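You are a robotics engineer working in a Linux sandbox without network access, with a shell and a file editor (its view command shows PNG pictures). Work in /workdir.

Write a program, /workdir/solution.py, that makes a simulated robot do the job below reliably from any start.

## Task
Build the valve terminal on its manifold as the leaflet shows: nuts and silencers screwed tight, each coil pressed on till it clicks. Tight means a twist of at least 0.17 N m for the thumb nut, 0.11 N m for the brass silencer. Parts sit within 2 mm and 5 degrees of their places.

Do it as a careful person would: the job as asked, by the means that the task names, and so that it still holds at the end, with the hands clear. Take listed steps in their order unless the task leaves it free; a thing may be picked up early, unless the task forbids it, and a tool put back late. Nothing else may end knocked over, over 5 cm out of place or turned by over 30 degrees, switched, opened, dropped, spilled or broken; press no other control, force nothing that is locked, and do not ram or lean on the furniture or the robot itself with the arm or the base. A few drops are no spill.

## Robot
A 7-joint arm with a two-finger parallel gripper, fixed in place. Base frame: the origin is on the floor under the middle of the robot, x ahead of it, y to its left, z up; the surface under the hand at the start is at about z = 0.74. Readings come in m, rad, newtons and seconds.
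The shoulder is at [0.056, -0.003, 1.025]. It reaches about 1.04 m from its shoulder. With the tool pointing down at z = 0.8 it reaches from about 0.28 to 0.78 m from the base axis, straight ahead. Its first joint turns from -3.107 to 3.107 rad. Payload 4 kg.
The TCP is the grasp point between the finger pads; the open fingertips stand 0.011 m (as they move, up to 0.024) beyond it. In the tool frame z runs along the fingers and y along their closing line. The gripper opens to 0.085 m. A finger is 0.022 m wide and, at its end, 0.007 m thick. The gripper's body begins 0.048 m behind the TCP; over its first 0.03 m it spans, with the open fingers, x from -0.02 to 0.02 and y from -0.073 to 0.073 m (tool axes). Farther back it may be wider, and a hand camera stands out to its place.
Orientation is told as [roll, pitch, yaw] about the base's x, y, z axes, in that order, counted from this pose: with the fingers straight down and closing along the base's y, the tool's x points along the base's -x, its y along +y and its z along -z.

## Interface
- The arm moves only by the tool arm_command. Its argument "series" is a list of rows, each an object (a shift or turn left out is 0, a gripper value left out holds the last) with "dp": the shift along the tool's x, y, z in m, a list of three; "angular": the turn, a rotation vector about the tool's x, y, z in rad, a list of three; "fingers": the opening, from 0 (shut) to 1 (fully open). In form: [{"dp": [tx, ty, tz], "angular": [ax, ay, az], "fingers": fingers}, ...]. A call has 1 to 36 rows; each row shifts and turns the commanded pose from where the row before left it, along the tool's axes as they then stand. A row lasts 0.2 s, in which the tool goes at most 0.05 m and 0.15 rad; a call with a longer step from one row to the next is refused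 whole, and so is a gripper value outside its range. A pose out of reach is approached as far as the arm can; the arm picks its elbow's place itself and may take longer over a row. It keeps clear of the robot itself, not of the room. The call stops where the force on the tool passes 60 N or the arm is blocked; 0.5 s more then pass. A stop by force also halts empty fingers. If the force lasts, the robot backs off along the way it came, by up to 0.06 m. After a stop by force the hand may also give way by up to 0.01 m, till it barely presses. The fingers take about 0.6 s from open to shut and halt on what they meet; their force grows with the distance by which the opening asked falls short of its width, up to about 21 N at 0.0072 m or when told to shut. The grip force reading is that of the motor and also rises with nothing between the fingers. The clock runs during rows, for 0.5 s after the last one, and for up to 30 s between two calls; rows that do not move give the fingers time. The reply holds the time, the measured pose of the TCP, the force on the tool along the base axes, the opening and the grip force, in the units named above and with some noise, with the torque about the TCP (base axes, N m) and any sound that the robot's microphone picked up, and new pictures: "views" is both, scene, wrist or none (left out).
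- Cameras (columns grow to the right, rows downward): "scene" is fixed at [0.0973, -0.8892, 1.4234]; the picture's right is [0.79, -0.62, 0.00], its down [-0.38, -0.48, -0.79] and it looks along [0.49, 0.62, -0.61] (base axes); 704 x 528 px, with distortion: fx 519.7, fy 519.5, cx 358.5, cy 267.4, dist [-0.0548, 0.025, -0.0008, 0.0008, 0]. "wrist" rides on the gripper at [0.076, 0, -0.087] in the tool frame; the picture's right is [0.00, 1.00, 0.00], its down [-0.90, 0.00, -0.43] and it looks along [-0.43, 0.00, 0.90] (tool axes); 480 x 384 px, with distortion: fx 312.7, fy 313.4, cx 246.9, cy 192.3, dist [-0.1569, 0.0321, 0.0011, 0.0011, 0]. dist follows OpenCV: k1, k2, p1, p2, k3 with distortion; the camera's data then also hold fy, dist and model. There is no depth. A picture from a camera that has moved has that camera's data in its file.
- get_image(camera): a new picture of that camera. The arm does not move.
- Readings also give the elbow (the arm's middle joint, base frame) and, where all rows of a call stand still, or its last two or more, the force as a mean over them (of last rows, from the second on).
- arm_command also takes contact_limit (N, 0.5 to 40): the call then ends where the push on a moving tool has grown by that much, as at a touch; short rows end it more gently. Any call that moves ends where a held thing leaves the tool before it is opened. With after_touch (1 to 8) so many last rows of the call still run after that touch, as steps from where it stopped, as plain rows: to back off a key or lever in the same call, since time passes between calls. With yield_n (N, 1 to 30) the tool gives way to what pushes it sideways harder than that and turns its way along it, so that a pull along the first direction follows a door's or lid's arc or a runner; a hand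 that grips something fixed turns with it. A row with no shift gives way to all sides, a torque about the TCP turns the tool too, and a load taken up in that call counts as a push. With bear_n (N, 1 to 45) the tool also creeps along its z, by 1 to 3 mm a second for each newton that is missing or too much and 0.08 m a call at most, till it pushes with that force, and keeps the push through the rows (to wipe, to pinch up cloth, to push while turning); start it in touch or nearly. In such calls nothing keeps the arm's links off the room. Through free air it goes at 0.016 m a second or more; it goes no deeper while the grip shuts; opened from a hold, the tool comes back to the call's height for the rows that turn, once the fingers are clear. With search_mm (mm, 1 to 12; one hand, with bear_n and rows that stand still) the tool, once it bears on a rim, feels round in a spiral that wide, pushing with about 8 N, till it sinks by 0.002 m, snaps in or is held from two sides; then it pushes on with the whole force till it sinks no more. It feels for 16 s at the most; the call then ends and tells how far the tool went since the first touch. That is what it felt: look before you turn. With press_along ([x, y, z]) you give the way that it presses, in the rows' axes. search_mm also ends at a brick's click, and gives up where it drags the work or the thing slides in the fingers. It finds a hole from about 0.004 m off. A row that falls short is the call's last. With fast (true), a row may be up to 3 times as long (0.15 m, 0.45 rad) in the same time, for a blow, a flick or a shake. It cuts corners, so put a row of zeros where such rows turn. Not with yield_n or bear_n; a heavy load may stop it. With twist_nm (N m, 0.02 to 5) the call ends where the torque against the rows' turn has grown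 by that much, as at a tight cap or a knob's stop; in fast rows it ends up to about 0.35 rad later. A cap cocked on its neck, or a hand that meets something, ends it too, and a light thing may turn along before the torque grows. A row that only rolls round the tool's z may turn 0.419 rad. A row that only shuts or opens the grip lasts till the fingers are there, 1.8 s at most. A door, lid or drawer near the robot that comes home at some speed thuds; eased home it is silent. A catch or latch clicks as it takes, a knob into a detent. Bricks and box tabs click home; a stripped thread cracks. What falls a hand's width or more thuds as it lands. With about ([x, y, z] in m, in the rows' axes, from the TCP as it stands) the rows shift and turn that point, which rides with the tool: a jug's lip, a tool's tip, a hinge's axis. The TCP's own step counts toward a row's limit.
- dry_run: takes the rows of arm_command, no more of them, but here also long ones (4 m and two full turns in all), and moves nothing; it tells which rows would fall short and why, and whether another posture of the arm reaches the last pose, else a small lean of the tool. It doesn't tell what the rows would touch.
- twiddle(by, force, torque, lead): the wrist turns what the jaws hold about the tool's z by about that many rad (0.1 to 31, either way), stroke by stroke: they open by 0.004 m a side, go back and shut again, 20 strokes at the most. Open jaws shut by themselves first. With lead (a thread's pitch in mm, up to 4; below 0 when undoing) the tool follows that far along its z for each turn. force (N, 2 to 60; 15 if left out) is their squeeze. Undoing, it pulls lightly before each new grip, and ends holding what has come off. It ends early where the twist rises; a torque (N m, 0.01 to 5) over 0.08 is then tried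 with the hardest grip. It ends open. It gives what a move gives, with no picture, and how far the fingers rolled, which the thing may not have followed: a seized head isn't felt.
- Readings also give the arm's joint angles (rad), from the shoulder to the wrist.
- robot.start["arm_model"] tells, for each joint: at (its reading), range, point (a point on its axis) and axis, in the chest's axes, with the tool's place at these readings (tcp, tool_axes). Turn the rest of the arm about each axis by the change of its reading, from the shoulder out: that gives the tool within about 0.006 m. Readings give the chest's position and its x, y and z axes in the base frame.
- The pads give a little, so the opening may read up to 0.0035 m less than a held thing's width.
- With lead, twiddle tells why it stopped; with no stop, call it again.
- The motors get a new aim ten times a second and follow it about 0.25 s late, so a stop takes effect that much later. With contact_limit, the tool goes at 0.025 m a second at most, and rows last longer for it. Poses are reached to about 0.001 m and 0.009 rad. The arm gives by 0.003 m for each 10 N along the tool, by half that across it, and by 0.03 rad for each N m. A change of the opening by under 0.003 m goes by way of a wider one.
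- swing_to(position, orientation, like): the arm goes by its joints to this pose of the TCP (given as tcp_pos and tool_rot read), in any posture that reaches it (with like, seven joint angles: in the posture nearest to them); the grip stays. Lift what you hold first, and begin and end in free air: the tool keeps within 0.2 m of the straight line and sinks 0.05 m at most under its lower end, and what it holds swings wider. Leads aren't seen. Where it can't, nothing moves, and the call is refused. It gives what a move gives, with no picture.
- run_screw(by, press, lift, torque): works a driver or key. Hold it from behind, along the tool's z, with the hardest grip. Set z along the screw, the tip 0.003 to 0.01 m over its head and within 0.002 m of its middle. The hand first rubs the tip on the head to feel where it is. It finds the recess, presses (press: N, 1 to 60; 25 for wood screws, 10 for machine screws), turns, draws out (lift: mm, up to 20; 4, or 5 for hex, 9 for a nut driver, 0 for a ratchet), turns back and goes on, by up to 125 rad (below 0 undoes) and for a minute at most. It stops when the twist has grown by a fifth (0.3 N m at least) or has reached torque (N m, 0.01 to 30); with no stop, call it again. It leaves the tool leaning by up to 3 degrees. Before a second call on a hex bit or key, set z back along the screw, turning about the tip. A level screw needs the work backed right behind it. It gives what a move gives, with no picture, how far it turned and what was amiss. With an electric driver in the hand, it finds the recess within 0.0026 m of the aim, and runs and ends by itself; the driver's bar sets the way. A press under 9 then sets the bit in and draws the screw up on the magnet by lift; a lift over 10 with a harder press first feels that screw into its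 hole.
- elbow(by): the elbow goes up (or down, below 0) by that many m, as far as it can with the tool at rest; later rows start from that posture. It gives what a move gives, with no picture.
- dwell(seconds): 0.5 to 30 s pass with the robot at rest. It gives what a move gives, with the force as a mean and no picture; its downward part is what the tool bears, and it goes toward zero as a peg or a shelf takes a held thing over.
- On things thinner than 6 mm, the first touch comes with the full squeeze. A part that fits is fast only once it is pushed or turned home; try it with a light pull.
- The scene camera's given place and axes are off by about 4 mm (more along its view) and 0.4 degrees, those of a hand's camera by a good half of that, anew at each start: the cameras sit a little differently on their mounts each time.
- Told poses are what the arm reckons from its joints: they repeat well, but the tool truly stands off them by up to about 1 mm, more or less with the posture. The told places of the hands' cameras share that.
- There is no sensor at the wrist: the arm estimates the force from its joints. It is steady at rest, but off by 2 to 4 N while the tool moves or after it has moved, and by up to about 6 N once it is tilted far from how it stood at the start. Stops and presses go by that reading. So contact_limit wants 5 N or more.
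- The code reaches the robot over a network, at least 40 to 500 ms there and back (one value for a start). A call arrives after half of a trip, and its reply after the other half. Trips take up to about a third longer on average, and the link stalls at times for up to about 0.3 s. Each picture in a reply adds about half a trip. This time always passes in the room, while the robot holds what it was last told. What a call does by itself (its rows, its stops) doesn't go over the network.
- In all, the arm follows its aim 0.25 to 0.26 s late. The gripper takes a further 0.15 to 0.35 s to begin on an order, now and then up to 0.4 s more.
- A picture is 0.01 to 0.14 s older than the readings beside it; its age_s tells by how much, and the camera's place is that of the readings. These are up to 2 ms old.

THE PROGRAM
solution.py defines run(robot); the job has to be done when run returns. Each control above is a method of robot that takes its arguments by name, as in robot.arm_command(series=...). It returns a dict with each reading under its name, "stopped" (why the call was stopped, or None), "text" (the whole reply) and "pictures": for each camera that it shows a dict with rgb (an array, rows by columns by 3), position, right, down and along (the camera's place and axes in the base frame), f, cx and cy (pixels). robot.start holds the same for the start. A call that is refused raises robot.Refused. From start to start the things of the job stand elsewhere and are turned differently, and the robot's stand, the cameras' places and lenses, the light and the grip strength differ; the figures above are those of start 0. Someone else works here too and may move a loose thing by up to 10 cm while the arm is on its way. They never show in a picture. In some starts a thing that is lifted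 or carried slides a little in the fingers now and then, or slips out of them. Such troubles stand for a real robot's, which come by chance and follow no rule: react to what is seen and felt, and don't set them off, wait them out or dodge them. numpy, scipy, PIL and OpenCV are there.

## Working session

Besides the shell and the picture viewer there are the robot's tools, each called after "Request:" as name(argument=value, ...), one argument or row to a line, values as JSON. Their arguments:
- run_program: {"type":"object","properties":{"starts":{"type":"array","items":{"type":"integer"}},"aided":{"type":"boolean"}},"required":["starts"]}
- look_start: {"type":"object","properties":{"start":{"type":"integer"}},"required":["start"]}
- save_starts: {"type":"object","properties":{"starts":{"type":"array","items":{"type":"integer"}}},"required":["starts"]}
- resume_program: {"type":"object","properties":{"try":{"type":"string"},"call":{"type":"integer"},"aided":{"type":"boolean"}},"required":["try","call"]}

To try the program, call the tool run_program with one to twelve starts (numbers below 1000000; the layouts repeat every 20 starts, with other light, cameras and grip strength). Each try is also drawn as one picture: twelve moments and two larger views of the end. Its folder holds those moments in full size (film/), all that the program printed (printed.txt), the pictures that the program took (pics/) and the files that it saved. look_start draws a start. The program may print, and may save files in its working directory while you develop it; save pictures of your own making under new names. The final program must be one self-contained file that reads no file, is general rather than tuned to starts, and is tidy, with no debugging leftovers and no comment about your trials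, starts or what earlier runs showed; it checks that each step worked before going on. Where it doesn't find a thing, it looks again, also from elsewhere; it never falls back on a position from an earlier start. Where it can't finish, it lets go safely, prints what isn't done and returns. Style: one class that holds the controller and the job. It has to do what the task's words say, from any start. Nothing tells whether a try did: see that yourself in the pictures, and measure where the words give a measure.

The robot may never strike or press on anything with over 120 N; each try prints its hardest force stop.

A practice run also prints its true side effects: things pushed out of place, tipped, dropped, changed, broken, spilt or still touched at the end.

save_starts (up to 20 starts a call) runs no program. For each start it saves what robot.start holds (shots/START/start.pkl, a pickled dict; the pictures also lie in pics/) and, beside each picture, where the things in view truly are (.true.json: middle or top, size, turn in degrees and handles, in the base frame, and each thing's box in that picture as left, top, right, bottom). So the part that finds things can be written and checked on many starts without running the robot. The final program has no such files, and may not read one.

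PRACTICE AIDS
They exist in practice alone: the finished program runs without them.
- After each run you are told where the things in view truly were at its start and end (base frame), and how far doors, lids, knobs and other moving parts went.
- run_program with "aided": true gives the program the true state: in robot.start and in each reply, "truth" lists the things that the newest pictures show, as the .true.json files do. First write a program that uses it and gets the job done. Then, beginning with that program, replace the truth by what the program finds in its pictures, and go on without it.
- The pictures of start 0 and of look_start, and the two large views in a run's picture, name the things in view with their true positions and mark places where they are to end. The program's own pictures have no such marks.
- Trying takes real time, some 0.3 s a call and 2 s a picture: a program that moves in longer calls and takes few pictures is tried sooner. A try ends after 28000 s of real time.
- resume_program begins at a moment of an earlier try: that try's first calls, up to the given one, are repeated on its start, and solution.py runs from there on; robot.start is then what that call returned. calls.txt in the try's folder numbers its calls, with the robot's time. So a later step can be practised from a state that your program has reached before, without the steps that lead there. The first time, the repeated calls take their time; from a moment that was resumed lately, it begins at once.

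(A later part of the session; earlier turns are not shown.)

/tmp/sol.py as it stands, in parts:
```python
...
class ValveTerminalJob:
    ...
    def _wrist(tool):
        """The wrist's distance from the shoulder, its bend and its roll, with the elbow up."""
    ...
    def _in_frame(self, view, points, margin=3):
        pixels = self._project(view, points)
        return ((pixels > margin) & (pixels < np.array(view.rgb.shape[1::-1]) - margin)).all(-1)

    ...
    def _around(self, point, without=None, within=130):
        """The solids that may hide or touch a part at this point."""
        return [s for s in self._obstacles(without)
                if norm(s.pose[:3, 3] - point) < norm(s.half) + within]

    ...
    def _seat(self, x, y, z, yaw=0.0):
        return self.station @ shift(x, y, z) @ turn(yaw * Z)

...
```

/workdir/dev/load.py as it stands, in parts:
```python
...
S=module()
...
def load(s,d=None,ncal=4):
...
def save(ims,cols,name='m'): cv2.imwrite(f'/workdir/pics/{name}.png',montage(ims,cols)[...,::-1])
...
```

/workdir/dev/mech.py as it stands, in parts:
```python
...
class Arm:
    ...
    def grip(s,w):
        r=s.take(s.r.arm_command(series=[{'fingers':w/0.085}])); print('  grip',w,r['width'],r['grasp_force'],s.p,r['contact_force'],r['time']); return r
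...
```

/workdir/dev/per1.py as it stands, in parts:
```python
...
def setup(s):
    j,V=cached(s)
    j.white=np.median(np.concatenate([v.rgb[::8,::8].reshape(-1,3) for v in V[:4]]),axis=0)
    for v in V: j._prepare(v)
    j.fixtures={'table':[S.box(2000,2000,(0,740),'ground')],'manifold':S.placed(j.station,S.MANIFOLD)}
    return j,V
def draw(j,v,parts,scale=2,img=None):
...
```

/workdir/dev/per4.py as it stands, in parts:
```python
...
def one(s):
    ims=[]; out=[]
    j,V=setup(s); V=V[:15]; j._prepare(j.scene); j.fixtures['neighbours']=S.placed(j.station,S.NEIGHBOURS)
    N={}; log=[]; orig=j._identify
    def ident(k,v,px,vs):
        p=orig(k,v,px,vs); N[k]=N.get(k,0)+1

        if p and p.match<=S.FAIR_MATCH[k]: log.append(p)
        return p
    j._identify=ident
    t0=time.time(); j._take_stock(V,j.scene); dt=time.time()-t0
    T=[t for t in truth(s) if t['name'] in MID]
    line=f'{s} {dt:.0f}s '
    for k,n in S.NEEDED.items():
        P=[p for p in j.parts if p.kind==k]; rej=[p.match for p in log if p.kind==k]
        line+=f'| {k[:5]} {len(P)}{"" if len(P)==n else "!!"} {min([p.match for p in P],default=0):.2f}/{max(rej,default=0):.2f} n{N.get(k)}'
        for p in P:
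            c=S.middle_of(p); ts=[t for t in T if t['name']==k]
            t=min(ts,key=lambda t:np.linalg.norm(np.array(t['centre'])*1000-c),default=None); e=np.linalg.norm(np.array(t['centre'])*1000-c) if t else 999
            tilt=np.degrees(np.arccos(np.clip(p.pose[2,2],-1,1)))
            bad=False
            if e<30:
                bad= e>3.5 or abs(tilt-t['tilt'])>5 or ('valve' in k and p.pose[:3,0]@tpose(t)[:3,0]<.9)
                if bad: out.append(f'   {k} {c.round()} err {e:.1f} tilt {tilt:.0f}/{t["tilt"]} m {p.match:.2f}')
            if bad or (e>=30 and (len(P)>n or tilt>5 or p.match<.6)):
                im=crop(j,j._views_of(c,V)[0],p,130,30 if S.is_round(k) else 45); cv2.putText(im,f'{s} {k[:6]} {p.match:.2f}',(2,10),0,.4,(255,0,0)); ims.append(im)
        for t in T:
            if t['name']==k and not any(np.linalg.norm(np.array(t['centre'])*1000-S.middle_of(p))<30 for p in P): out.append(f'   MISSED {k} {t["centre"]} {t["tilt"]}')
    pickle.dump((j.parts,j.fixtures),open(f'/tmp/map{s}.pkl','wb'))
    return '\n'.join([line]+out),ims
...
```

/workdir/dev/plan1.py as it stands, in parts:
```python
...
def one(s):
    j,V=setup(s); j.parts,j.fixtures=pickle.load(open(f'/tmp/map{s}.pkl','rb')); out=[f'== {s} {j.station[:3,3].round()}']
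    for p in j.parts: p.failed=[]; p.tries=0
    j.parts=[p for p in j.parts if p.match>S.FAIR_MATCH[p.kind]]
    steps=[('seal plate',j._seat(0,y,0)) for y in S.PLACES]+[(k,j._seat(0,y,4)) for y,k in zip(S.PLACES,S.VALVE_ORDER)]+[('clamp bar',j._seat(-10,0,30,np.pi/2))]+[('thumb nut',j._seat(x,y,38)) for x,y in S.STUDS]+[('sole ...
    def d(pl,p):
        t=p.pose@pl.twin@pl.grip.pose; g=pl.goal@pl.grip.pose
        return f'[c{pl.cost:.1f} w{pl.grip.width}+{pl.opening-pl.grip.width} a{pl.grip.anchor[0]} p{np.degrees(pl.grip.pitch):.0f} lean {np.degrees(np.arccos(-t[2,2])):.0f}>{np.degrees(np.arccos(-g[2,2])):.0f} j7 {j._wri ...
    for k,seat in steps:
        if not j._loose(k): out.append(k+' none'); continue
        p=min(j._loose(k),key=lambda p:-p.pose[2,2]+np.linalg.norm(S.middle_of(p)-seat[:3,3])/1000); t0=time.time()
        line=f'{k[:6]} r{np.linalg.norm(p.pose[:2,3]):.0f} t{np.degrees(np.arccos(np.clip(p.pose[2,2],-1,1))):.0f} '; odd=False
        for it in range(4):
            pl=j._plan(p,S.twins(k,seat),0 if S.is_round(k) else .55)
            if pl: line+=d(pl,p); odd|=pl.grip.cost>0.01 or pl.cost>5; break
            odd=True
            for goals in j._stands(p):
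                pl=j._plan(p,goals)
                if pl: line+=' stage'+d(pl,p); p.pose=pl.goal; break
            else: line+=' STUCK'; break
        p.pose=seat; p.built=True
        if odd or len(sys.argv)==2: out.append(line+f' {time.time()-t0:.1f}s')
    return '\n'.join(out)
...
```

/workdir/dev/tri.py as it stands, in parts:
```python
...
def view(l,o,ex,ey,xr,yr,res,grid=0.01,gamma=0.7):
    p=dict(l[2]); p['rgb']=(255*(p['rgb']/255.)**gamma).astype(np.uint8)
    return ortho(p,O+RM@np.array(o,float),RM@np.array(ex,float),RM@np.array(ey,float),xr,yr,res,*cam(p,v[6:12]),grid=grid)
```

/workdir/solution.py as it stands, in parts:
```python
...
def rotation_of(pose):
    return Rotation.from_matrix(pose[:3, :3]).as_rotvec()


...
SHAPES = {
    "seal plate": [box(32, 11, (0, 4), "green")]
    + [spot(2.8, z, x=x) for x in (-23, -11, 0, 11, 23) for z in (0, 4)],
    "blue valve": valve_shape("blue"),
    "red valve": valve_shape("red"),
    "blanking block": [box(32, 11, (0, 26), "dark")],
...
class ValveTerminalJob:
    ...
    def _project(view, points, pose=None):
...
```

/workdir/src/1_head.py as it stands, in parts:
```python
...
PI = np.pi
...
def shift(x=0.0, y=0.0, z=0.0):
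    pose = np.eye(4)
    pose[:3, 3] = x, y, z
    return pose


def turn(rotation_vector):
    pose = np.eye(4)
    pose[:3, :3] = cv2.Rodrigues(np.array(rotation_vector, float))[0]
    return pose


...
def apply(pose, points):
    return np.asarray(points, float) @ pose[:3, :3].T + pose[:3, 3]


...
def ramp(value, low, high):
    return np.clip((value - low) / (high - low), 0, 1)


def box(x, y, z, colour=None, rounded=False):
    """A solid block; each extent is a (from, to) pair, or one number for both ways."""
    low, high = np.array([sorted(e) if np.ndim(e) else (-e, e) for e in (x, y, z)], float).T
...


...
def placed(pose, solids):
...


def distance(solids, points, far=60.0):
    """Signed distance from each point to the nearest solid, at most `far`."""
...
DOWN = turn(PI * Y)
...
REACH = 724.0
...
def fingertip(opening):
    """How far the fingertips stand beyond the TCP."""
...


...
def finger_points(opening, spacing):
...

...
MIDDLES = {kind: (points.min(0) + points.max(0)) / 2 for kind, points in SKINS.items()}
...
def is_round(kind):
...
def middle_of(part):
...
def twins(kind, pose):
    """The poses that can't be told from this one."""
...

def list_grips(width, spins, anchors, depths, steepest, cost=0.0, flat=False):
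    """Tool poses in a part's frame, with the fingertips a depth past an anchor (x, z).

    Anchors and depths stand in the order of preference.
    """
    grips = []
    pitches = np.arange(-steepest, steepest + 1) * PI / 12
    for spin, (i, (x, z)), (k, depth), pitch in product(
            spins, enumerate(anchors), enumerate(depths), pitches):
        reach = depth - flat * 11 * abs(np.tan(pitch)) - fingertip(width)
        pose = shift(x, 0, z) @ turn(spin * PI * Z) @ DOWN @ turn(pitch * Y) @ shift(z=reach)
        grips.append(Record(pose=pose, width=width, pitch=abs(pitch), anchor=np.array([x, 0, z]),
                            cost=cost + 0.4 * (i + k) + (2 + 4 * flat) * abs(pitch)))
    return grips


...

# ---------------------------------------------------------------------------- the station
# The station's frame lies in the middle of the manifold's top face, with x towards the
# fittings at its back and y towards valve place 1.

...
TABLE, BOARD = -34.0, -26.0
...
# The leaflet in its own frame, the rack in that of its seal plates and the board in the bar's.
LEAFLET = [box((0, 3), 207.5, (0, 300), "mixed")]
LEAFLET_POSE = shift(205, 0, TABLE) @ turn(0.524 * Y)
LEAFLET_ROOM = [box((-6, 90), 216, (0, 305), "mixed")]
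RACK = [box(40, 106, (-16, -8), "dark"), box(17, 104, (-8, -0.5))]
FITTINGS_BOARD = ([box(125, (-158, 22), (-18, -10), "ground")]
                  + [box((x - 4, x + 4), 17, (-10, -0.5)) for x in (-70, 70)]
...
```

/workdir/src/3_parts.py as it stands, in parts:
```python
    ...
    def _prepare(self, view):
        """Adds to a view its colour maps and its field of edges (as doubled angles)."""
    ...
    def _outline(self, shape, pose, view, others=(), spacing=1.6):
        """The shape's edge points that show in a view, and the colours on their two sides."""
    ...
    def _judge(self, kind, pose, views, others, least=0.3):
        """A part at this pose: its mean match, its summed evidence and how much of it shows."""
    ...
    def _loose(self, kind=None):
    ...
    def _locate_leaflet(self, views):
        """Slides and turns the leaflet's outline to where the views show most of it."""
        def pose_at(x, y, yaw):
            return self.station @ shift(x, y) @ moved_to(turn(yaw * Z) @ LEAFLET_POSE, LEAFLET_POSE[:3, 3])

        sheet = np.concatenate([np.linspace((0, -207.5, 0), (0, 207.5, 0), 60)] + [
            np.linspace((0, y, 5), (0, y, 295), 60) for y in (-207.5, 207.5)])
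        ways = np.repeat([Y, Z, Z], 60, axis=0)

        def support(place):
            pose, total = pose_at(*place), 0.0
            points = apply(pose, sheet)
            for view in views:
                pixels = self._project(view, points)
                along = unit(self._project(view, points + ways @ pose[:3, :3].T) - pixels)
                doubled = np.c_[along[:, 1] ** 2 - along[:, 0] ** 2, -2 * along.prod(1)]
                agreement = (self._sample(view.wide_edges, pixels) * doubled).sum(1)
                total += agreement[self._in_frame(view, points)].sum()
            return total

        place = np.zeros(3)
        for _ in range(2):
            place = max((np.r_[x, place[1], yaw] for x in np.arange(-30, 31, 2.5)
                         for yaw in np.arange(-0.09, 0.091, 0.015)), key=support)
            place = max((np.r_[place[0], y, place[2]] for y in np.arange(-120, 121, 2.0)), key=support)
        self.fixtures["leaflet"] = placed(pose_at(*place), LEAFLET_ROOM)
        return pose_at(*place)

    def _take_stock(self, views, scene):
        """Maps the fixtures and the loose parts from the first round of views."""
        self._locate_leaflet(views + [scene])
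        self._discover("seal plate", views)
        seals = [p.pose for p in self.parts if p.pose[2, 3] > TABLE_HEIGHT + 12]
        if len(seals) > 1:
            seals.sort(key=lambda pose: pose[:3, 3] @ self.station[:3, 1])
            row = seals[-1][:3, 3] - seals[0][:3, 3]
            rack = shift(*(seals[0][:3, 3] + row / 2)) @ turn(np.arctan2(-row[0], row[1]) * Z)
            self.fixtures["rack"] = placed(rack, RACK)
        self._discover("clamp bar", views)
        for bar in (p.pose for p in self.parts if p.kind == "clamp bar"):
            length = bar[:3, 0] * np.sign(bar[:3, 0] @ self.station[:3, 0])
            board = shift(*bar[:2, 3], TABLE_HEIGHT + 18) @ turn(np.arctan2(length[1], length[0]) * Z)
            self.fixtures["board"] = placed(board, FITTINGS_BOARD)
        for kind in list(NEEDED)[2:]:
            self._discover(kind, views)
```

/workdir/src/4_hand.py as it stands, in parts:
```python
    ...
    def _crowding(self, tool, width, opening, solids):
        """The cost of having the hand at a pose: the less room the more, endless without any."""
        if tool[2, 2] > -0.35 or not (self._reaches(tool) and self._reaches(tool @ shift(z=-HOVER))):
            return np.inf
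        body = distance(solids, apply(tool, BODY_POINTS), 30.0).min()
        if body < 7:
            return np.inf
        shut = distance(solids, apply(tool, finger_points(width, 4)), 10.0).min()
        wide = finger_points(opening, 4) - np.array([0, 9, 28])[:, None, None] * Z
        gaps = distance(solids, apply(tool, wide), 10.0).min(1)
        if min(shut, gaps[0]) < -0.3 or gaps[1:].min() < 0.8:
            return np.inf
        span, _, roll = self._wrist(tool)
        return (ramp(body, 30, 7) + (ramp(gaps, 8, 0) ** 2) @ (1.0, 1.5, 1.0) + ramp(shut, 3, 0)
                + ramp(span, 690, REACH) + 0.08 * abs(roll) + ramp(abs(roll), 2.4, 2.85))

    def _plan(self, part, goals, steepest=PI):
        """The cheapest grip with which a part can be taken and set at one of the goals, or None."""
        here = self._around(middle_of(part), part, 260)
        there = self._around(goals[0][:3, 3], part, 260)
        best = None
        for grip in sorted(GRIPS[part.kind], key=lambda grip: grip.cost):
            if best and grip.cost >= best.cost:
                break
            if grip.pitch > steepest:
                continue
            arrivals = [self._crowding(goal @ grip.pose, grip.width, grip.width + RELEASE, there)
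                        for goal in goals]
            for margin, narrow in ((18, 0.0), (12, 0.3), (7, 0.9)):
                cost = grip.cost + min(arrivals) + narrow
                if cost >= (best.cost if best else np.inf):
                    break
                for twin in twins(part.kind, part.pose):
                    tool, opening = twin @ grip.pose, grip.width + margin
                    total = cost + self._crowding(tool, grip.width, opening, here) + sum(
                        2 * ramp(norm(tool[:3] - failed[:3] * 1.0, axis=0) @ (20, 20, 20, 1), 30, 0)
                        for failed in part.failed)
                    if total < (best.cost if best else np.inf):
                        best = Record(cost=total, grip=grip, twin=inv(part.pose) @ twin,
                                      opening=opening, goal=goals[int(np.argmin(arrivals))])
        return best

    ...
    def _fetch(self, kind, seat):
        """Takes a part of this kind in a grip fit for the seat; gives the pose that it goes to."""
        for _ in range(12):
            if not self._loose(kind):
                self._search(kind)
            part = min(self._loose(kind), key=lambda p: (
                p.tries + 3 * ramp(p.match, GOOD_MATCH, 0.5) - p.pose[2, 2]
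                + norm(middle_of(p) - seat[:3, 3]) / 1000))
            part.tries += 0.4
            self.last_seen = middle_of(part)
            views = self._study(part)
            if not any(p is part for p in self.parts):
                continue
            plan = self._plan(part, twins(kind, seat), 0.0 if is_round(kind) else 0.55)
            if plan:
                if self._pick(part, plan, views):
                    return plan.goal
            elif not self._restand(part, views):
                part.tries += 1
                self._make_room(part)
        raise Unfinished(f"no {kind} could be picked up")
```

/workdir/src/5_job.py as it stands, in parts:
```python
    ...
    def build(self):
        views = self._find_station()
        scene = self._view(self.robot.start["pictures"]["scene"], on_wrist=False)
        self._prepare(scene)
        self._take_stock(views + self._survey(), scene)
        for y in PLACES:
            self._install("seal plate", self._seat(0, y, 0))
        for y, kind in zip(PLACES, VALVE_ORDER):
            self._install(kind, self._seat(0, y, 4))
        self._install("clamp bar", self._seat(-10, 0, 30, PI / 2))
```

```bash
cd /workdir && export OMP_NUM_THREADS=1 OPENBLAS_NUM_THREADS=1; python - <<'EOF'
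p='src/1_head.py'; s=open(p).read()
a=s.index("def list_grips"); b=s.index("\n\n# ---------------------------------------------------------------------------- the station")
s=s[:a]+'''def list_grips(width, spins, height, asides, depths, steepest, cost=0.0, flat=False, waist=None):
    """Tool poses in a part's frame, the fingertips aside of and past a height on its axis.

    `asides` and `depths` stand in the order of preference, and `steepest` counts steps of
    15 degrees.  A round part must have enough of its `waist` (from, to) between the pads.
    """
    grips = []
    for spin, (i, aside), (k, depth), pitch in product(
            spins, enumerate(asides), enumerate(depths), np.arange(-steepest, steepest + 1) * PI / 12):
        tips = (shift(z=height) @ turn(spin * PI * Z) @ DOWN @ turn(pitch * Y)
                @ shift(aside, 0, depth - flat * 11 * abs(np.tan(pitch))))
        price = cost + (0.4 + 0.5 * flat) * ((i + 1) // 2) + 0.3 * k + (2 + 4 * flat) * abs(pitch)
        if waist:
            x, _, z = apply(inv(tips), np.arange(waist[0] + 0.5, waist[1])[:, None] * Z).T
            contact = np.sum((np.abs(x) < 10.5) & (z < -0.5))
            price += 3 * ramp(contact, 11, 5) if contact >= 5 else np.inf
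        if price < np.inf:
            grips.append(Record(pose=tips @ shift(z=-fingertip(width)), width=width, cost=price,
                                pitch=abs(pitch), anchor=apply(tips, (0, 0, -3)),
                                coaxial=pitch == aside == 0))
    return grips


def block_grips(ways_round):
    return (list_grips(64, (0.5, -0.5)[:ways_round], 13, [0], (2, -2, -6), 9)
            + list_grips(22, (0, 1)[:ways_round], 13, (0, -15, 15), (2, -3, -6), 4, 0.6))


GRIPS = {
    "seal plate": list_grips(22, [0], 4, (0, -14, 14), [3.6], 3, flat=True)
    + list_grips(64, [0.5], 4, [0], [3.6], 3, 3.0, flat=True),
    "clamp bar": list_grips(18, [0], 8, (22, 0, 42, -22, -42), [7.5], 2, flat=True),
    "blue valve": block_grips(2), "red valve": block_grips(2), "blanking block": block_grips(1),
    "thumb nut": list_grips(24, [0], 12, (0, -6, 6), (5, 2.5, 0, -2.5), 9, waist=(6, 18)),
    "solenoid coil": list_grips(22, [0], 14, (0, -6, 6), (1, 4, -3), 9, waist=(0, 27)),
    "brass silencer": list_grips(20, [0], 27, (0, -6, 6), (2, -1, -4), 9, waist=(17, 42)),
}
'''+s[b:]
open(p,'w').write(s)
p='src/4_hand.py'; s=open(p).read()
s=s.replace("def _plan(self, part, goals, steepest=PI):","def _plan(self, part, goals, final=False):")
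s=s.replace("if grip.pitch > steepest:","if final and (grip.pitch > 0.55 or is_round(part.kind) and not grip.coaxial):")
s=s.replace("twins(kind, seat), 0.0 if is_round(kind) else 0.55)","twins(kind, seat), final=True)")
s=s.replace("ramp(body, 30, 7)","ramp(body, 22, 7)").replace("ramp(span, 690, REACH)","0.8 * ramp(span, 700, REACH)")
open(p,'w').write(s)
p='dev/plan1.py'; s=open(p).read()
s=s.replace("0 if S.is_round(k) else .55)","True)").replace("a{pl.grip.anchor[0]}","a{pl.grip.anchor[[0,2]].round()}").replace("odd|=pl.grip.cost>0.01 or pl.cost>5","odd|=pl.grip.cost>0.7 or pl.cost>5")
open(p,'w').write(s)
EOF
timeout 500 python dev/plan1.py 2 11 14 16; cat > /tmp/t.py <<'EOF'
import sys; sys.path.insert(0,'/workdir/dev')
from per1 import *
j,V=setup(11); j.parts,j.fixtures=pickle.load(open('/tmp/map11.pkl','rb'))
p=max([p for p in j.parts if p.kind=='red valve'],key=lambda p:np.linalg.norm(p.pose[:2,3])); print(p.pose, S.apply(np.linalg.inv(j.station),p.pose[:3,3]))
here=j._around(S.middle_of(p),p,260)
for g in S.GRIPS[p.kind]:
    t=p.pose@g.pose
    if t[2,2]<-.2 and j._wrist(t)[0]<745 and g.cost<3: print(g.width,round(np.degrees(g.pitch)),g.anchor.round(),np.round(j._wrist(t),2),round(j._wrist(t@S.shift(z=-45))[0]),'body',S.distance(here,S.apply(t,S.BODY_POINTS)).min().round(1),'fing',S.distance(here,S.apply(t,S.finger_points(g.width+7,4))).min().round(1))
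EOF
python /tmp/t.py
```

```text
== 2 [560. 161. 774.]
seal p r725 t0 [c3.8 w22+18 a[-14.   3.] p0 lean 0>0 j7 -0.4>-0.4] 0.2s
seal p r712 t0 [c2.8 w22+18 a[-13.  10.] p15 lean 15>15 j7 -0.5>-0.7] 0.3s
seal p r702 t0 [c2.8 w22+18 a[-13.  10.] p15 lean 15>15 j7 -0.4>-0.6] 0.3s
seal p r693 t0 [c2.8 w22+18 a[-13.  10.] p15 lean 15>15 j7 -0.3>-0.5] 0.2s
seal p r688 t0 [c3.8 w22+18 a[-14.   3.] p0 lean 0>0 j7 -0.1>-0.2] 0.1s
clamp  r598 t0 [c1.8 w18+18 a[-22.  12.] p15 lean 15>15 j7 0.2>1.6] 0.1s
thumb  r443 t180  stage[c9.6 w24+18 a[3. 7.] p120 lean 60>30 j7 -2.6>-0.0] stage[c9.0 w24+18 a[ 3. 14.] p60 lean 33>60 j7 0.5>-2.7][c0.5 w24+18 a[ 0. 10.] p0 lean 0>0 j7 -0.1>-0.1] 10.7s
soleno r801 t0  stage[c0.7 w22+18 a[ 1. 16.] p15 lean 15>15 j7 -0.7>-1.5][c0.2 w22+18 a[-0. 16.] p0 lean 0>0 j7 -0.1>0.9] 1.0s
== 11 [560. 210. 774.]
seal p r734 t0 [c3.9 w22+18 a[-14.   3.] p0 lean 0>0 j7 -0.3>-0.5] 0.2s
seal p r722 t0 [c2.8 w22+18 a[-13.  10.] p15 lean 15>15 j7 -0.4>-0.7] 0.3s
seal p r712 t0 [c2.8 w22+18 a[-13.  10.] p15 lean 15>15 j7 -0.3>-0.7] 0.2s
seal p r700 t0 [c4.3 w22+18 a[-14.   3.] p0 lean 0>0 j7 -0.1>-0.3] 0.2s
blue v r627 t8 [c1.1 w22+18 a[15. 14.] p0 lean 8>0 j7 -1.3>-0.5] 0.3s
blue v r863 t11  stage[c2.5 w22+18 a[-0. 14.] p30 lean 20>30 j7 -0.5>2.4][c0.2 w64+18 a[-0. 14.] p0 lean 0>0 j7 -0.1>-1.9] 5.3s
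red va r933 t0  STUCK 7.5s
clamp  r616 t0 [c1.7 w18+18 a[-22.  12.] p15 lean 15>15 j7 0.0>1.5] 0.1s
thumb  r508 t90  stage[c5.3 w24+18 a[-3. 17.] p60 lean 30>60 j7 -0.1>-2.7][c0.5 w24+18 a[ 0. 10.] p0 lean 0>0 j7 -0.1>0.1] 3.4s
soleno r540 t90  stage[c3.3 w22+18 a[ 1. 15.] p45 lean 45>45 j7 0.1>-2.6][c0.2 w22+18 a[-0. 16.] p0 lean 0>0 j7 -0.1>0.6] 3.0s
soleno r526 t90  stage[c3.5 w22+18 a[ 2. 15.] p60 lean 30>60 j7 0.1>-2.7][c0.1 w22+18 a[-0. 16.] p0 lean 0>0 j7 -0.1>-0.3] 3.2s
soleno r488 t90  stage[c7.2 w22+18 a[ 5. 17.] p60 lean 33>60 j7 -0.6>-2.7][c0.2 w22+18 a[-0. 16.] p0 lean 0>0 j7 -0.1>0.8] 3.8s
brass  r781 t0  stage[c0.7 w20+18 a[-0. 28.] p15 lean 15>15 j7 -1.8>-0.1][c0.0 w20+18 a[-0. 28.] p0 lean 0>0 j7 -0.1>-0.4] 0.9s
== 14 [610. 161. 774.]
seal p r772 t0 [c5.1 w22+18 a[14.  3.] p0 lean 0>0 j7 -0.4>2.7] 0.3s
seal p r758 t0 [c2.8 w22+18 a[-13.  10.] p15 lean 15>15 j7 -0.4>-0.5] 0.3s
seal p r788 t0 [c5.3 w22+18 a[-1.  6.] p15 lean 15>15 j7 2.6>-0.1] 0.1s
blanki r925 t4  stage[c2.5 w22+18 a[-0. 14.] p30 lean 31>30 j7 -2.4>-0.0][c0.2 w64+18 a[-0. 14.] p0 lean 0>0 j7 1.5>1.3] 3.4s
clamp  r648 t0 [c3.2 w18+12 a[0. 4.] p0 lean 0>0 j7 0.1>1.3] 0.2s
thumb  r900 t0  stage[c3.6 w24+18 a[-6. 15.] p45 lean 45>45 j7 1.5>-2.7][c0.5 w24+18 a[ 0. 10.] p0 lean 0>0 j7 -0.1>-0.1] 2.8s
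soleno r912 t0  stage[c1.4 w22+18 a[ 1. 16.] p30 lean 30>30 j7 0.1>2.5][c0.1 w22+18 a[-0. 16.] p0 lean 0>0 j7 -0.1>-0.2] 1.6s
soleno r551 t90  stage[c4.3 w22+18 a[ 2. 15.] p60 lean 30>60 j7 0.1>2.7][c0.2 w22+18 a[-0. 16.] p0 lean 0>0 j7 -0.1>0.9] 3.7s
== 16 [559. 111. 774.]
seal p r700 t0 [c4.0 w22+18 a[-14.   3.] p0 lean 0>0 j7 -0.3>-0.4] 0.1s
seal p r691 t0 [c2.8 w22+18 a[-13.  10.] p15 lean 15>15 j7 -0.3>-0.5] 0.2s
seal p r679 t0 [c3.6 w22+18 a[-14.   3.] p0 lean 0>0 j7 -0.0>-0.1] 0.1s
clamp  r605 t0 [c1.8 w18+18 a[-22.  12.] p15 lean 15>15 j7 0.4>1.7] 0.1s
thumb  r787 t0  stage[c0.9 w24+18 a[-1. 10.] p15 lean 15>15 j7 0.1>-1.5][c0.5 w24+18 a[ 0. 10.] p0 lean 0>0 j7 -0.1>0.1] 0.5s
soleno r864 t0  stage[c2.0 w22+18 a[-1. 16.] p30 lean 30>30 j7 -2.0>0.0][c0.2 w22+18 a[-0. 16.] p0 lean 0>0 j7 -0.1>1.0] 1.5s
brass  r485 t90  stage[c4.9 w20+18 a[ 4. 22.] p60 lean 30>60 j7 -0.0>-2.7][c0.0 w20+18 a[-0. 28.] p0 lean 0>0 j7 -0.1>-0.2] 1.8s
[[ -0.1   -1.     0.   815.84]
 [  1.    -0.1    0.   452.7 ]
 [ -0.     0.     1.   740.16]
 [  0.     0.     0.     1.  ]] [255.32 242.47 -34.  ]
64 30 [ 0.  0. 14.] [737.31   1.14  -0.6 ] 720 body -11.1 fing -15.6
64 45 [ 0.  1. 14.] [681.46   0.54  -1.24] 654 body 0.3 fing -11.9
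64 60 [ 0.  1. 14.] [647.05   0.55  -2.17] 613 body 7.6 fing -12.6
64 75 [ 0.  1. 13.] [640.     0.83  -2.59] 604 body -16.2 fing -12.9
64 30 [ 0.  2. 17.] [735.65   1.15  -0.6 ] 718 body -7.6 fing -15.2
64 45 [ 0.  4. 17.] [678.95   0.54  -1.25] 652 body 4.2 fing -11.3
64 60 [ 0.  4. 16.] [643.97   0.56  -2.18] 610 body 8.4 fing -9.2
64 75 [ 0.  5. 14.] [636.79   0.84  -2.6 ] 601 body -15.2 fing -13.0
64 30 [ 0.  4. 21.] [734.01   1.09  -0.62] 717 body -4.1 fing -13.0
64 45 [ 0.  6. 19.] [676.45   0.53  -1.26] 649 body 8.0 fing -10.7
64 60 [ 0.  8. 18.] [640.9    0.56  -2.19] 607 body 8.1 fing -5.2
64 75 [-0.  1. 13.] [640.     0.83   0.55] 604 body -58.0 fing -12.9
64 60 [-0.  1. 14.] [647.05   0.55   0.98] 613 body -24.3 fing -12.6
64 45 [-0.  1. 14.] [681.46   0.54   1.91] 654 body 0.3 fing -11.9
64 30 [-0.  0. 14.] [737.31   1.14   2.54] 720 body -11.1 fing -15.6
64 75 [-0.  5. 14.] [636.79   0.84   0.54] 601 body -57.0 fing -13.0
64 60 [-0.  4. 16.] [643.97   0.56   0.96] 610 body -22.3 fing -9.2
64 45 [-0.  4. 17.] [678.95   0.54   1.89] 652 body 4.2 fing -11.3
64 30 [-0.  2. 17.] [735.65   1.15   2.54] 718 body -7.6 fing -15.2
64 60 [-0.  8. 18.] [640.9    0.56   0.95] 607 body -20.3 fing -5.2
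64 45 [-0.  6. 19.] [676.45   0.53   1.88] 649 body 8.0 fing -10.7
64 30 [-0.  4. 21.] [734.01   1.09   2.52] 717 body -4.1 fing -13.0
```

```bash
cd /workdir && export OMP_NUM_THREADS=1 OPENBLAS_NUM_THREADS=1; python - <<'EOF'
p='src/1_head.py'; s=open(p).read()
s=s.replace('''        tips = (shift(z=height) @ turn(spin * PI * Z) @ DOWN @ turn(pitch * Y)
                @ shift(aside, 0, depth - flat * 11 * abs(np.tan(pitch))))
''','''        slant = turn(pitch * Y) @ shift(aside) if waist else shift(aside) @ turn(pitch * Y)
        tips = (shift(z=height) @ turn(spin * PI * Z) @ DOWN @ slant
                @ shift(z=depth - flat * 11 * abs(np.tan(pitch))))
''')
open(p,'w').write(s)
EOF
cat > /tmp/t.py <<'EOF'
import sys; sys.path.insert(0,'/workdir/dev')
from per1 import *
ims=[]
for s in (11,14,6):
    j,V=setup(s); j.parts,j.fixtures=pickle.load(open(f'/tmp/map{s}.pkl','rb'))
    L=j.fixtures['leaflet'][0]; P=L.pose@S.shift(-42,0,-152.5); print(S.apply(np.linalg.inv(j.station),P[:3,3]))
    c=S.apply(P,(40,207,20))
    vs=sorted([v for v in V if j._in_frame(v,c,30)],key=lambda v:np.linalg.norm(c-v.pose[:3,3]))[:2]
    for v in vs: ims.append(draw(j,v,[S.Record(pose=P,shape=S.LEAFLET)],1))
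save(ims,3)
EOF
python /tmp/t.py
```

```text
[197.5 -34.  -34. ]
[205.  16. -34.]
[192.5   4.  -34. ]
```

View /workdir/pics/m.png

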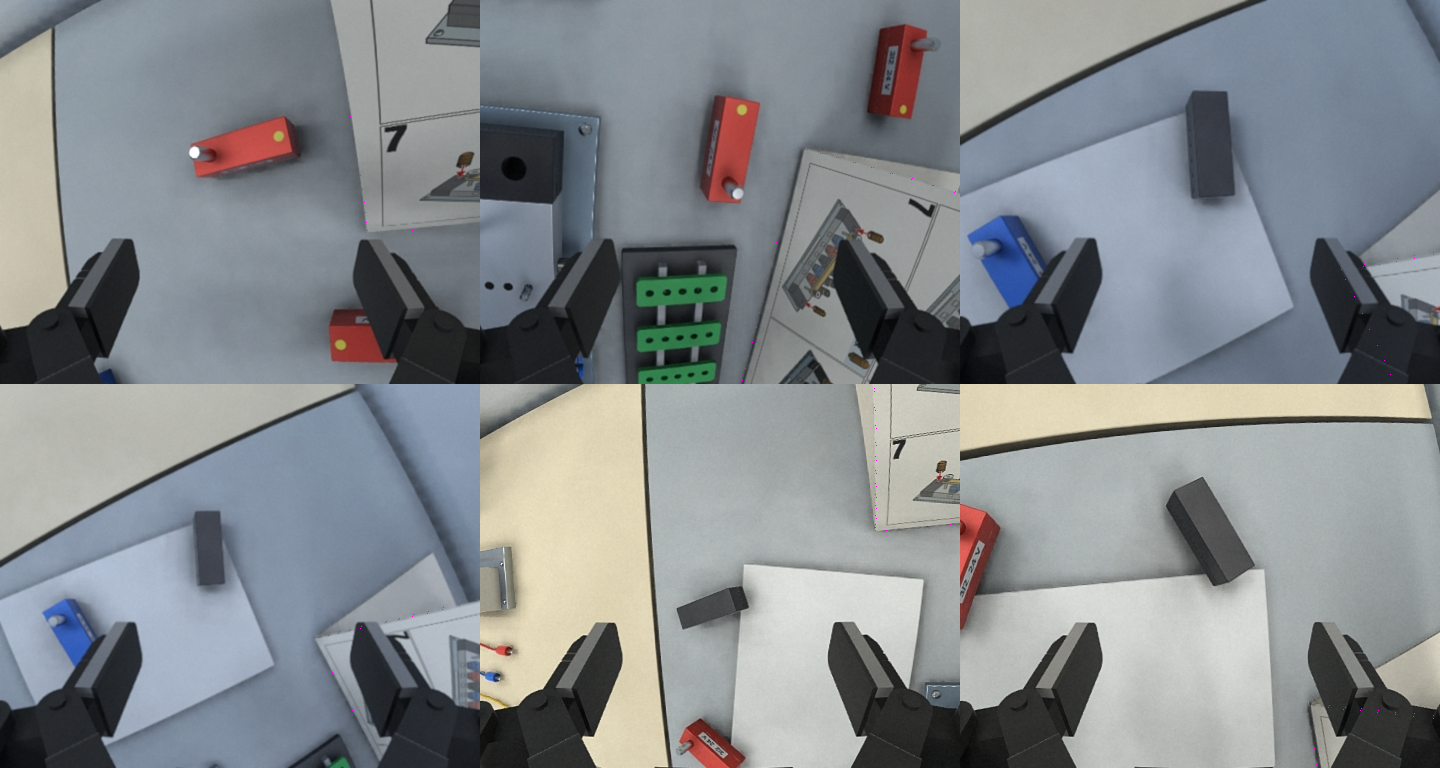

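```bash
cd /workdir && export OMP_NUM_THREADS=1 OPENBLAS_NUM_THREADS=1; python - <<'EOF'
p='src/1_head.py'; s=open(p).read()
s=s.replace('''LEAFLET = [box((0, 3), 207.5, (0, 300), "mixed")]
LEAFLET_POSE = shift(205, 0, TABLE) @ turn(0.524 * Y)
LEAFLET_ROOM = [box((-6, 90), 216, (0, 305), "mixed")]
''','''LEAFLET_POSE = shift(205, 0, TABLE) @ turn(0.524 * Y)
LEAFLET = ([box((-5, 10), 214, (0, 305), "mixed")]
           + placed(turn(-0.524 * Y), [box((0, 160), 214, (0, 3), "mixed")]))
''')
s=s.replace('''def list_grips(width, spins, height, asides,''','''def list_grips(width, spins, centre, asides,''').replace("aside of and past a height on its axis.","aside of and past a centre (x, z).")
s=s.replace("tips = (shift(z=height) @","tips = (shift(centre[0], 0, centre[1]) @")
a=s.index("def block_grips"); b=s.index("\n\n# ---------------------------------------------------------------------------- the station")
s=s[:a]+'''def block_grips(ways_round):
    return (list_grips(64, (0.5, -0.5)[:ways_round], (0, 13), [0], (2, -2, -6), 9)
            + list_grips(22, (0, 1)[:ways_round], (0, 13), (0, -15, 15), (2, -3, -6), 4, 0.6))


VALVE_GRIPS = block_grips(2) + list_grips(8, np.arange(16) / 8, (19, 36), [0], [0], 4, 3.0)
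GRIPS = {
    "seal plate": list_grips(22, [0], (0, 4), (0, -14, 14), [3.6], 3, flat=True)
    + list_grips(64, [0.5], (0, 4), [0], [3.6], 3, 3.0, flat=True),
    "clamp bar": list_grips(18, [0], (0, 8), (22, 0, 42, -22, -42), [7.5], 2, flat=True),
    "blue valve": VALVE_GRIPS, "red valve": VALVE_GRIPS, "blanking block": block_grips(1),
    "thumb nut": list_grips(24, [0], (0, 12), (0, -6, 6), (5, 2.5, 0, -2.5), 9, waist=(6, 18)),
    "solenoid coil": list_grips(22, [0], (0, 14), (0, -6, 6), (1, 4, -3), 9, waist=(0, 27)),
    "brass silencer": list_grips(20, [0], (0, 27), (0, -6, 6), (2, -1, -4), 9, waist=(17, 42)),
}
'''+s[b:]
s=s.replace('''                                pitch=abs(pitch), anchor=apply(tips, (0, 0, -3)),
                                coaxial=pitch == aside == 0))''','''                                anchor=apply(tips, (0, 0, -3)), final=final))''')
s=s.replace('''        if price < np.inf:
''','''        final = pitch == aside == 0 if waist else abs(pitch) < 0.55 and centre[0] == 0
        if price < np.inf:
''')
open(p,'w').write(s)
p='src/4_hand.py'; s=open(p).read()
s=s.replace("if final and (grip.pitch > 0.55 or is_round(part.kind) and not grip.coaxial):","if final and not grip.final:")
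open(p,'w').write(s)
p='src/3_parts.py'; s=open(p).read()
s=s.replace("placed(pose_at(*place), LEAFLET_ROOM)\n        return pose_at(*place)\n","placed(pose_at(*place), LEAFLET)\n")
open(p,'w').write(s)
p='dev/plan1.py'; s=open(p).read()
s=s.replace("np.degrees(pl.grip.pitch)","np.degrees(np.arccos(-pl.grip.pose[2,2]))")
s=s.replace("    for p in j.parts: p.failed","    if len(j.fixtures['leaflet'])==1: j.fixtures['leaflet']=S.placed(j.fixtures['leaflet'][0].pose@S.shift(-42,0,-152.5),S.LEAFLET)\n    for p in j.parts: p.failed")
open(p,'w').write(s)
EOF
timeout 500 python dev/plan1.py 11 14; cat > /tmp/t.py <<'EOF'
import sys; sys.path.insert(0,'/workdir/dev')
from per1 import *
j,V=setup(16); j.parts,j.fixtures=pickle.load(open('/tmp/map16.pkl','rb'))
p=j._loose('seal plate')[0]; print(S.apply(np.linalg.inv(j.station),p.pose[:3,3]))
here=j._around(S.middle_of(p),p,260)
for g in sorted(S.GRIPS[p.kind],key=lambda g:g.cost)[:5]:
  for name,t,o in (('pick',p.pose@g.pose,40),('pick',p.pose@S.turn(np.pi*S.Z)@g.pose,40),('put',j._seat(0,0,0)@g.pose,30)):
    print(name,round(g.cost,1),g.anchor.round(),np.round(j._wrist(t),2),round(j._crowding(t,22,o,here),2),S.distance(here,S.apply(t,S.BODY_POINTS)).min().round(1),[S.distance(here,S.apply(t,S.finger_points(o,4)-b*S.Z)).min().round(1) for b in (0,9,28)])
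EOF
python /tmp/t.py
```

```text
== 11 [560. 210. 774.]
seal p r734 t0 [c3.9 w22+18 a[-14.   3.] p0 lean 0>0 j7 -0.3>-0.5] 0.2s
seal p r700 t0 [c4.2 w22+18 a[-14.   3.] p0 lean 0>0 j7 -0.1>-0.3] 0.2s
blue v r627 t8 [c1.1 w22+18 a[15. 14.] p0 lean 8>0 j7 -1.3>-0.5] 0.3s
blue v r863 t11  stage[c2.5 w22+18 a[-16.  14.] p30 lean 20>30 j7 -0.5>2.4][c0.2 w64+18 a[-0. 14.] p0 lean 0>0 j7 -0.1>-1.9] 4.5s
red va r933 t0  stage[c4.7 w8+18 a[19. 38.] p45 lean 45>45 j7 2.0>0.0][c0.2 w64+18 a[-0. 14.] p0 lean 0>0 j7 -0.6>-1.8] 10.7s
thumb  r508 t90  stage[c5.3 w24+18 a[-3. 17.] p60 lean 30>60 j7 -0.1>-2.7][c0.5 w24+18 a[ 0. 10.] p0 lean 0>0 j7 -0.1>0.1] 2.9s
soleno r540 t90  stage[c3.3 w22+18 a[ 1. 15.] p45 lean 45>45 j7 0.1>-2.6][c0.2 w22+18 a[-0. 16.] p0 lean 0>0 j7 -0.1>0.6] 3.6s
soleno r526 t90  stage[c3.5 w22+18 a[ 2. 15.] p60 lean 30>60 j7 0.1>-2.7][c0.1 w22+18 a[-0. 16.] p0 lean 0>0 j7 -0.1>-0.3] 2.8s
soleno r488 t90  stage[c7.2 w22+18 a[ 5. 17.] p60 lean 33>60 j7 -0.6>-2.7][c0.2 w22+18 a[-0. 16.] p0 lean 0>0 j7 -0.1>0.8] 2.7s
brass  r781 t0  stage[c0.6 w20+18 a[ 0. 28.] p15 lean 15>15 j7 0.1>1.1][c0.0 w20+18 a[-0. 28.] p0 lean 0>0 j7 -0.1>-0.4] 0.8s
== 14 [610. 161. 774.]
seal p r772 t0 [c5.1 w22+18 a[14.  3.] p0 lean 0>0 j7 -0.4>2.7] 0.4s
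seal p r788 t0 [c5.3 w22+18 a[-1.  6.] p15 lean 15>15 j7 2.6>-0.1] 0.2s
blanki r925 t4  stage[c2.4 w22+18 a[-16.  14.] p30 lean 31>30 j7 -2.4>-0.0][c0.2 w64+18 a[-0. 14.] p0 lean 0>0 j7 -1.1>1.3] 3.3s
clamp  r648 t0 [c3.2 w18+12 a[0. 4.] p0 lean 0>0 j7 0.1>1.3] 0.2s
thumb  r900 t0  stage[c3.6 w24+18 a[-6. 15.] p45 lean 45>45 j7 1.5>-2.7][c0.5 w24+18 a[ 0. 10.] p0 lean 0>0 j7 -0.1>-0.1] 2.9s
soleno r912 t0  stage[c1.4 w22+18 a[ 1. 16.] p30 lean 30>30 j7 0.1>2.5][c0.1 w22+18 a[-0. 16.] p0 lean 0>0 j7 -0.1>-0.2] 1.7s
soleno r551 t90  stage[c4.3 w22+18 a[ 2. 15.] p60 lean 30>60 j7 0.1>2.7][c0.2 w22+18 a[-0. 16.] p0 lean 0>0 j7 -0.1>0.9] 3.7s
[119.28  18.28 -18.36]
pick 0.0 [0. 0. 3.] [635.3    1.05   2.93] inf 60.0 [np.float64(2.3), np.float64(8.3), np.float64(26.1)]
pick 0.0 [0. 0. 3.] [635.3    1.05  -0.21] 1.29 40.7 [np.float64(2.3), np.float64(8.3), np.float64(26.1)]
put 0.0 [0. 0. 3.] [518.25   0.79   2.92] inf 42.3 [np.float64(0.9), np.float64(9.9), np.float64(23.1)]
pick 0.9 [14.  0.  3.] [648.92   1.1    2.94] inf 60.0 [np.float64(2.3), np.float64(8.3), np.float64(26.1)]
pick 0.9 [14.  0.  3.] [621.68   1.01  -0.22] 1.29 52.8 [np.float64(2.3), np.float64(8.3), np.float64(26.1)]
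put 0.9 [14.  0.  3.] [531.75   0.82   2.93] inf 42.3 [np.float64(0.9), np.float64(8.3), np.float64(21.0)]
pick 0.9 [-14.   0.   3.] [621.68   1.01   2.93] inf 60.0 [np.float64(2.3), np.float64(8.3), np.float64(26.1)]
pick 0.9 [-14.   0.   3.] [648.92   1.1   -0.21] 1.29 28.6 [np.float64(2.3), np.float64(8.3), np.float64(26.1)]
put 0.9 [-14.   0.   3.] [504.79   0.76   2.91] inf 42.3 [np.float64(0.9), np.float64(8.3), np.float64(21.0)]
pick 1.6 [-1.  0.  6.] [550.81   0.56   2.81] 2.35 52.4 [np.float64(2.4), np.float64(8.2), np.float64(25.2)]
pick 1.6 [-1.  0.  6.] [718.79   1.66  -0.18] inf 6.7 [np.float64(2.4), np.float64(8.1), np.float64(25.2)]
put 1.6 [-1.  0.  6.] [434.26   0.34   2.69] 2.45 43.7 [np.float64(1.0), np.float64(9.7), np.float64(20.5)]
pick 1.6 [1. 0. 6.] [718.79   1.66   2.96] inf 48.4 [np.float64(2.4), np.float64(8.1), np.float64(25.2)]
pick 1.6 [1. 0. 6.] [550.81   0.56  -0.34] 1.25 60.0 [np.float64(2.4), np.float64(8.2), np.float64(25.2)]
put 1.6 [1. 0. 6.] [600.69   1.23   2.98] inf 46.9 [np.float64(1.0), np.float64(9.7), np.float64(20.5)]
```

```bash
cd /workdir && cat > dev/harness.py <<'EOF'


import pickle, base64, zlib, traceback, time as _time
STATE = None
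class Proxy:
    def __init__(s, r): s.r = r; s.n = 0; s.start = r.start; s.Refused = r.Refused; s.truth = []
    def __getattr__(s, k):
        f = getattr(s.r, k)
        def g(**a):
            s.n += 1; r = f(**a)
            if r.get('truth'): s.truth = r['truth']
            extra = [l[:110] for l in r['text'].split('\n') if l and not l.startswith(('time','tcp_pos','tool_rot','contact_force','width','grasp_force','joint','elbow','chest','torque','mean force','truth','picture','age'))]
            if k != 'get_image' and extra and not (k == 'elbow' or 'changed by as much' in extra[0] and len(extra) == 1): print('     !', s.n, k, extra)
            return r
        return g
def deg(p): return round(float(np.degrees(np.arccos(np.clip(p[2, 2], -1, 1)))), 1)
class Dev(ValveTerminalJob):
    def __init__(s, robot):
        s.tiles = []; s.saved = []
        super().__init__(robot)
    def say(s, *a): print(f'[{s.robot.n} {s.reply["time"]:.0f}]', *a)
    def true(s, kind, c):
        T = [t for t in s.robot.truth if t['name'] == kind]
        if not T: return ''
        t = min(T, key=lambda t: norm(np.array(t['centre']) * 1000 - c)); e = np.array(t['centre']) * 1000 - c
        return f'true{e.round(1)} t{t["tilt"]}' if norm(e) < 30 else ''
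    def tile(s, v, kind, pose, text, size=200):
        c = apply(pose, MIDDLES[kind]); u = s._project(v, c); h = 313 * (26 if is_round(kind) else 45 if kind != 'clamp bar' else 110) / norm(c - v.pose[:3, 3]); k = size / 2 / h
        im = cv2.warpAffine(v.rgb, np.array([[k, 0, size / 2 - k * u[0]], [0, k, size / 2 - k * u[1]]]), (size, size), flags=cv2.INTER_CUBIC)
        for q in s._project(v, s._outline(SHAPES[kind], pose, v, v.hand).points): cv2.circle(im, tuple(np.int32(((q - u) * k + size / 2).round())), 0, (255, 0, 255), -1)
        cv2.putText(im, f'{s.robot.n} {text}', (2, 11), 0, .4, (255, 255, 0)); s.tiles.append(im)
    def _snap(s):
        s.view = super()._snap(); return s.view
    def _take_stock(s, *a):
        super()._take_stock(*a); s.say('stock', [(p.kind[:5], round(float(p.match), 2), deg(p.pose)) for p in s.parts if p.match < .7 or deg(p.pose) > 0], len(s.parts)); s.check('stock')
    def _plan(s, part, goals, final=False):
        p = super()._plan(part, goals, final)
        s.say('plan', part.kind, middle_of(part).round(), 'tilt', deg(part.pose), f'm{part.match:.2f}', 'final' if final else 'stage', p and f'c{p.cost:.1f} w{p.grip.width}/{p.opening} a{p.grip.anchor.round()} p{180-deg(p.grip.pose):.0f}')
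        return p
    def _pick(s, part, plan, views):
        ok = super()._pick(part, plan, views); s.tile(s.view, part.kind, part.pose, 'pick')
        s.say('pick', ok, s.true(part.kind, middle_of(part)), f'w{s.opening:.1f}', ok and (part.grip @ plan.grip.pose)[:3, 3].round(1)); return ok
    def _measure_in_hand(s):
        part = s.held; g = part.grip; r = super()._measure_in_hand()
        d = lambda pose: np.r_[apply(inv(s.tool) @ pose, part.anchor) - apply(g, part.anchor), np.degrees(rotation_of(inv(s.tool) @ pose @ inv(g)))].round(1)
        s.say('  hand', [(round(float(f.match), 2), d(f.pose)) for f in r[1]], s.true(part.kind, apply(s.tool @ part.grip, MIDDLES[part.kind])))
        s.tile(s.view, part.kind, s.tool @ part.grip, 'hand'); s.saved.append(dict(n=s.robot.n, kind=part.kind, grip=g, anchor=part.anchor, tool=s.tool, pose=s.view.pose, opening=s.opening, png=cv2.imencode('.png', s.view.rgb)[1], lens=s.view.lens, dist=s.view.dist, white=s.white, truth=s.robot.truth))
    def _lower(s, goal, *a):
        h = super()._lower(goal, *a); s.say('  lower', round(h, 1), 'xy', (s.tool @ s.held.grip - goal)[:2, 3].round(1), s.reply['contact_force'], bool(s.reply['stopped'])); return h
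    def _is_seated(s, part, seat):
        ok = super()._is_seated(part, seat); s.tile(s.view, part.kind, seat, 'seat'); s.say('seated', ok, round(float(s._judge(part.kind, seat, [s.view], s._around(seat[:3, 3], part)).match), 2), s.true(part.kind, apply(seat, MIDDLES[part.kind]))); return ok
    def _still_held(s):
        ok = super()._still_held()
        if not ok: s.say('LOST', s.tool[:3, 3].round(), s.opening)
        return ok
    def _search(s, kind):
        s.say('SEARCH', kind); return super()._search(kind)
    def _install(s, kind, seat, *a):
        for p in s.parts:
            if p.built and p.kind == kind and norm(p.pose[:3, 3] - seat[:3, 3]) < 12: return p
        p = super()._install(kind, seat, *a); s.check(kind); return p
    def check(s, name):
        s.say('CHECK', name)
        keep = {k: getattr(s, k) for k in ('mount', 'white', 'station', 'fixtures', 'parts', 'last_seen')}
        pickle.dump(keep, open(f'state{s.robot.n}.pkl', 'wb'))
    def _find_station(s):
        if STATE: vars(s).update(pickle.loads(zlib.decompress(base64.b64decode(STATE)))); s._take_stock = lambda *a: None; s._first = True; return []
        return super()._find_station()
    def _survey(s, *a):
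        if getattr(s, '_first', False): s._first = False; return []
        return super()._survey(*a)
    def _view(s, picture, on_wrist=True):
        return super()._view(picture, on_wrist)
    def finish(s):
        for k in range(0, len(s.tiles), 32):
            T = s.tiles[k:k + 32]; T += [0 * T[0]] * (-len(T) % 8)
            cv2.imwrite(f'tiles{k // 32}.png', np.vstack([np.hstack(T[i:i + 8]) for i in range(0, len(T), 8)])[..., ::-1])
        pickle.dump(s.saved, open('hand.pkl', 'wb'))
def run(robot):
    np.set_printoptions(precision=2, suppress=True, linewidth=200)
    j = Dev(Proxy(robot))
    try: main(j)
    except BaseException: traceback.print_exc(file=__import__('sys').stdout)
    j.finish(); j.say('END'); print(' ' * 1600)
def main(j):
    j.build()
EOF
cat > dev/build.sh <<'EOF'
#!/bin/bash
# usage: build.sh [extra.py|-] [state.pkl]   -> dev solution with logging
cd /workdir
cat src/[0-9]*.py dev/harness.py > solution.py
if [ -n "$1" ] && [ "$1" != "-" ]; then cat $1 >> solution.py; fi
if [ -n "$2" ]; then python -c "
import base64,zlib,sys
print('STATE=%r'%base64.b64encode(zlib.compress(open('$2','rb').read())).decode())" >> solution.py; fi
python -m pyflakes solution.py 2>/dev/null | head; python -c "import ast;ast.parse(open('solution.py').read())"
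EOF
chmod +x dev/build.sh; python - <<'EOF'
p='/workdir/src/5_job.py'; s=open(p).read()
s=s.replace('''        views = self._find_station()
        scene = self._view(self.robot.start["pictures"]["scene"], on_wrist=False)
        self._prepare(scene)
        self._take_stock(views + self._survey(), scene)
''','''        self._take_stock(self._find_station() + self._survey())
''')
open(p,'w').write(s)
p='/workdir/src/3_parts.py'; s=open(p).read()
s=s.replace("def _take_stock(self, views, scene):","def _take_stock(self, views):")
s=s.replace('''        self._locate_leaflet(views + [scene])
''','''        scene = self._view(self.robot.start["pictures"]["scene"], on_wrist=False)
        self._prepare(scene)
        self._locate_leaflet(views + [scene])
''')
open(p,'w').write(s)
p='/workdir/dev/per4.py'; s=open(p).read()
s=s.replace("j._take_stock(V,j.scene)","j._take_stock(V)")
open(p,'w').write(s)
EOF
dev/build.sh
```

```text
(no output)
```

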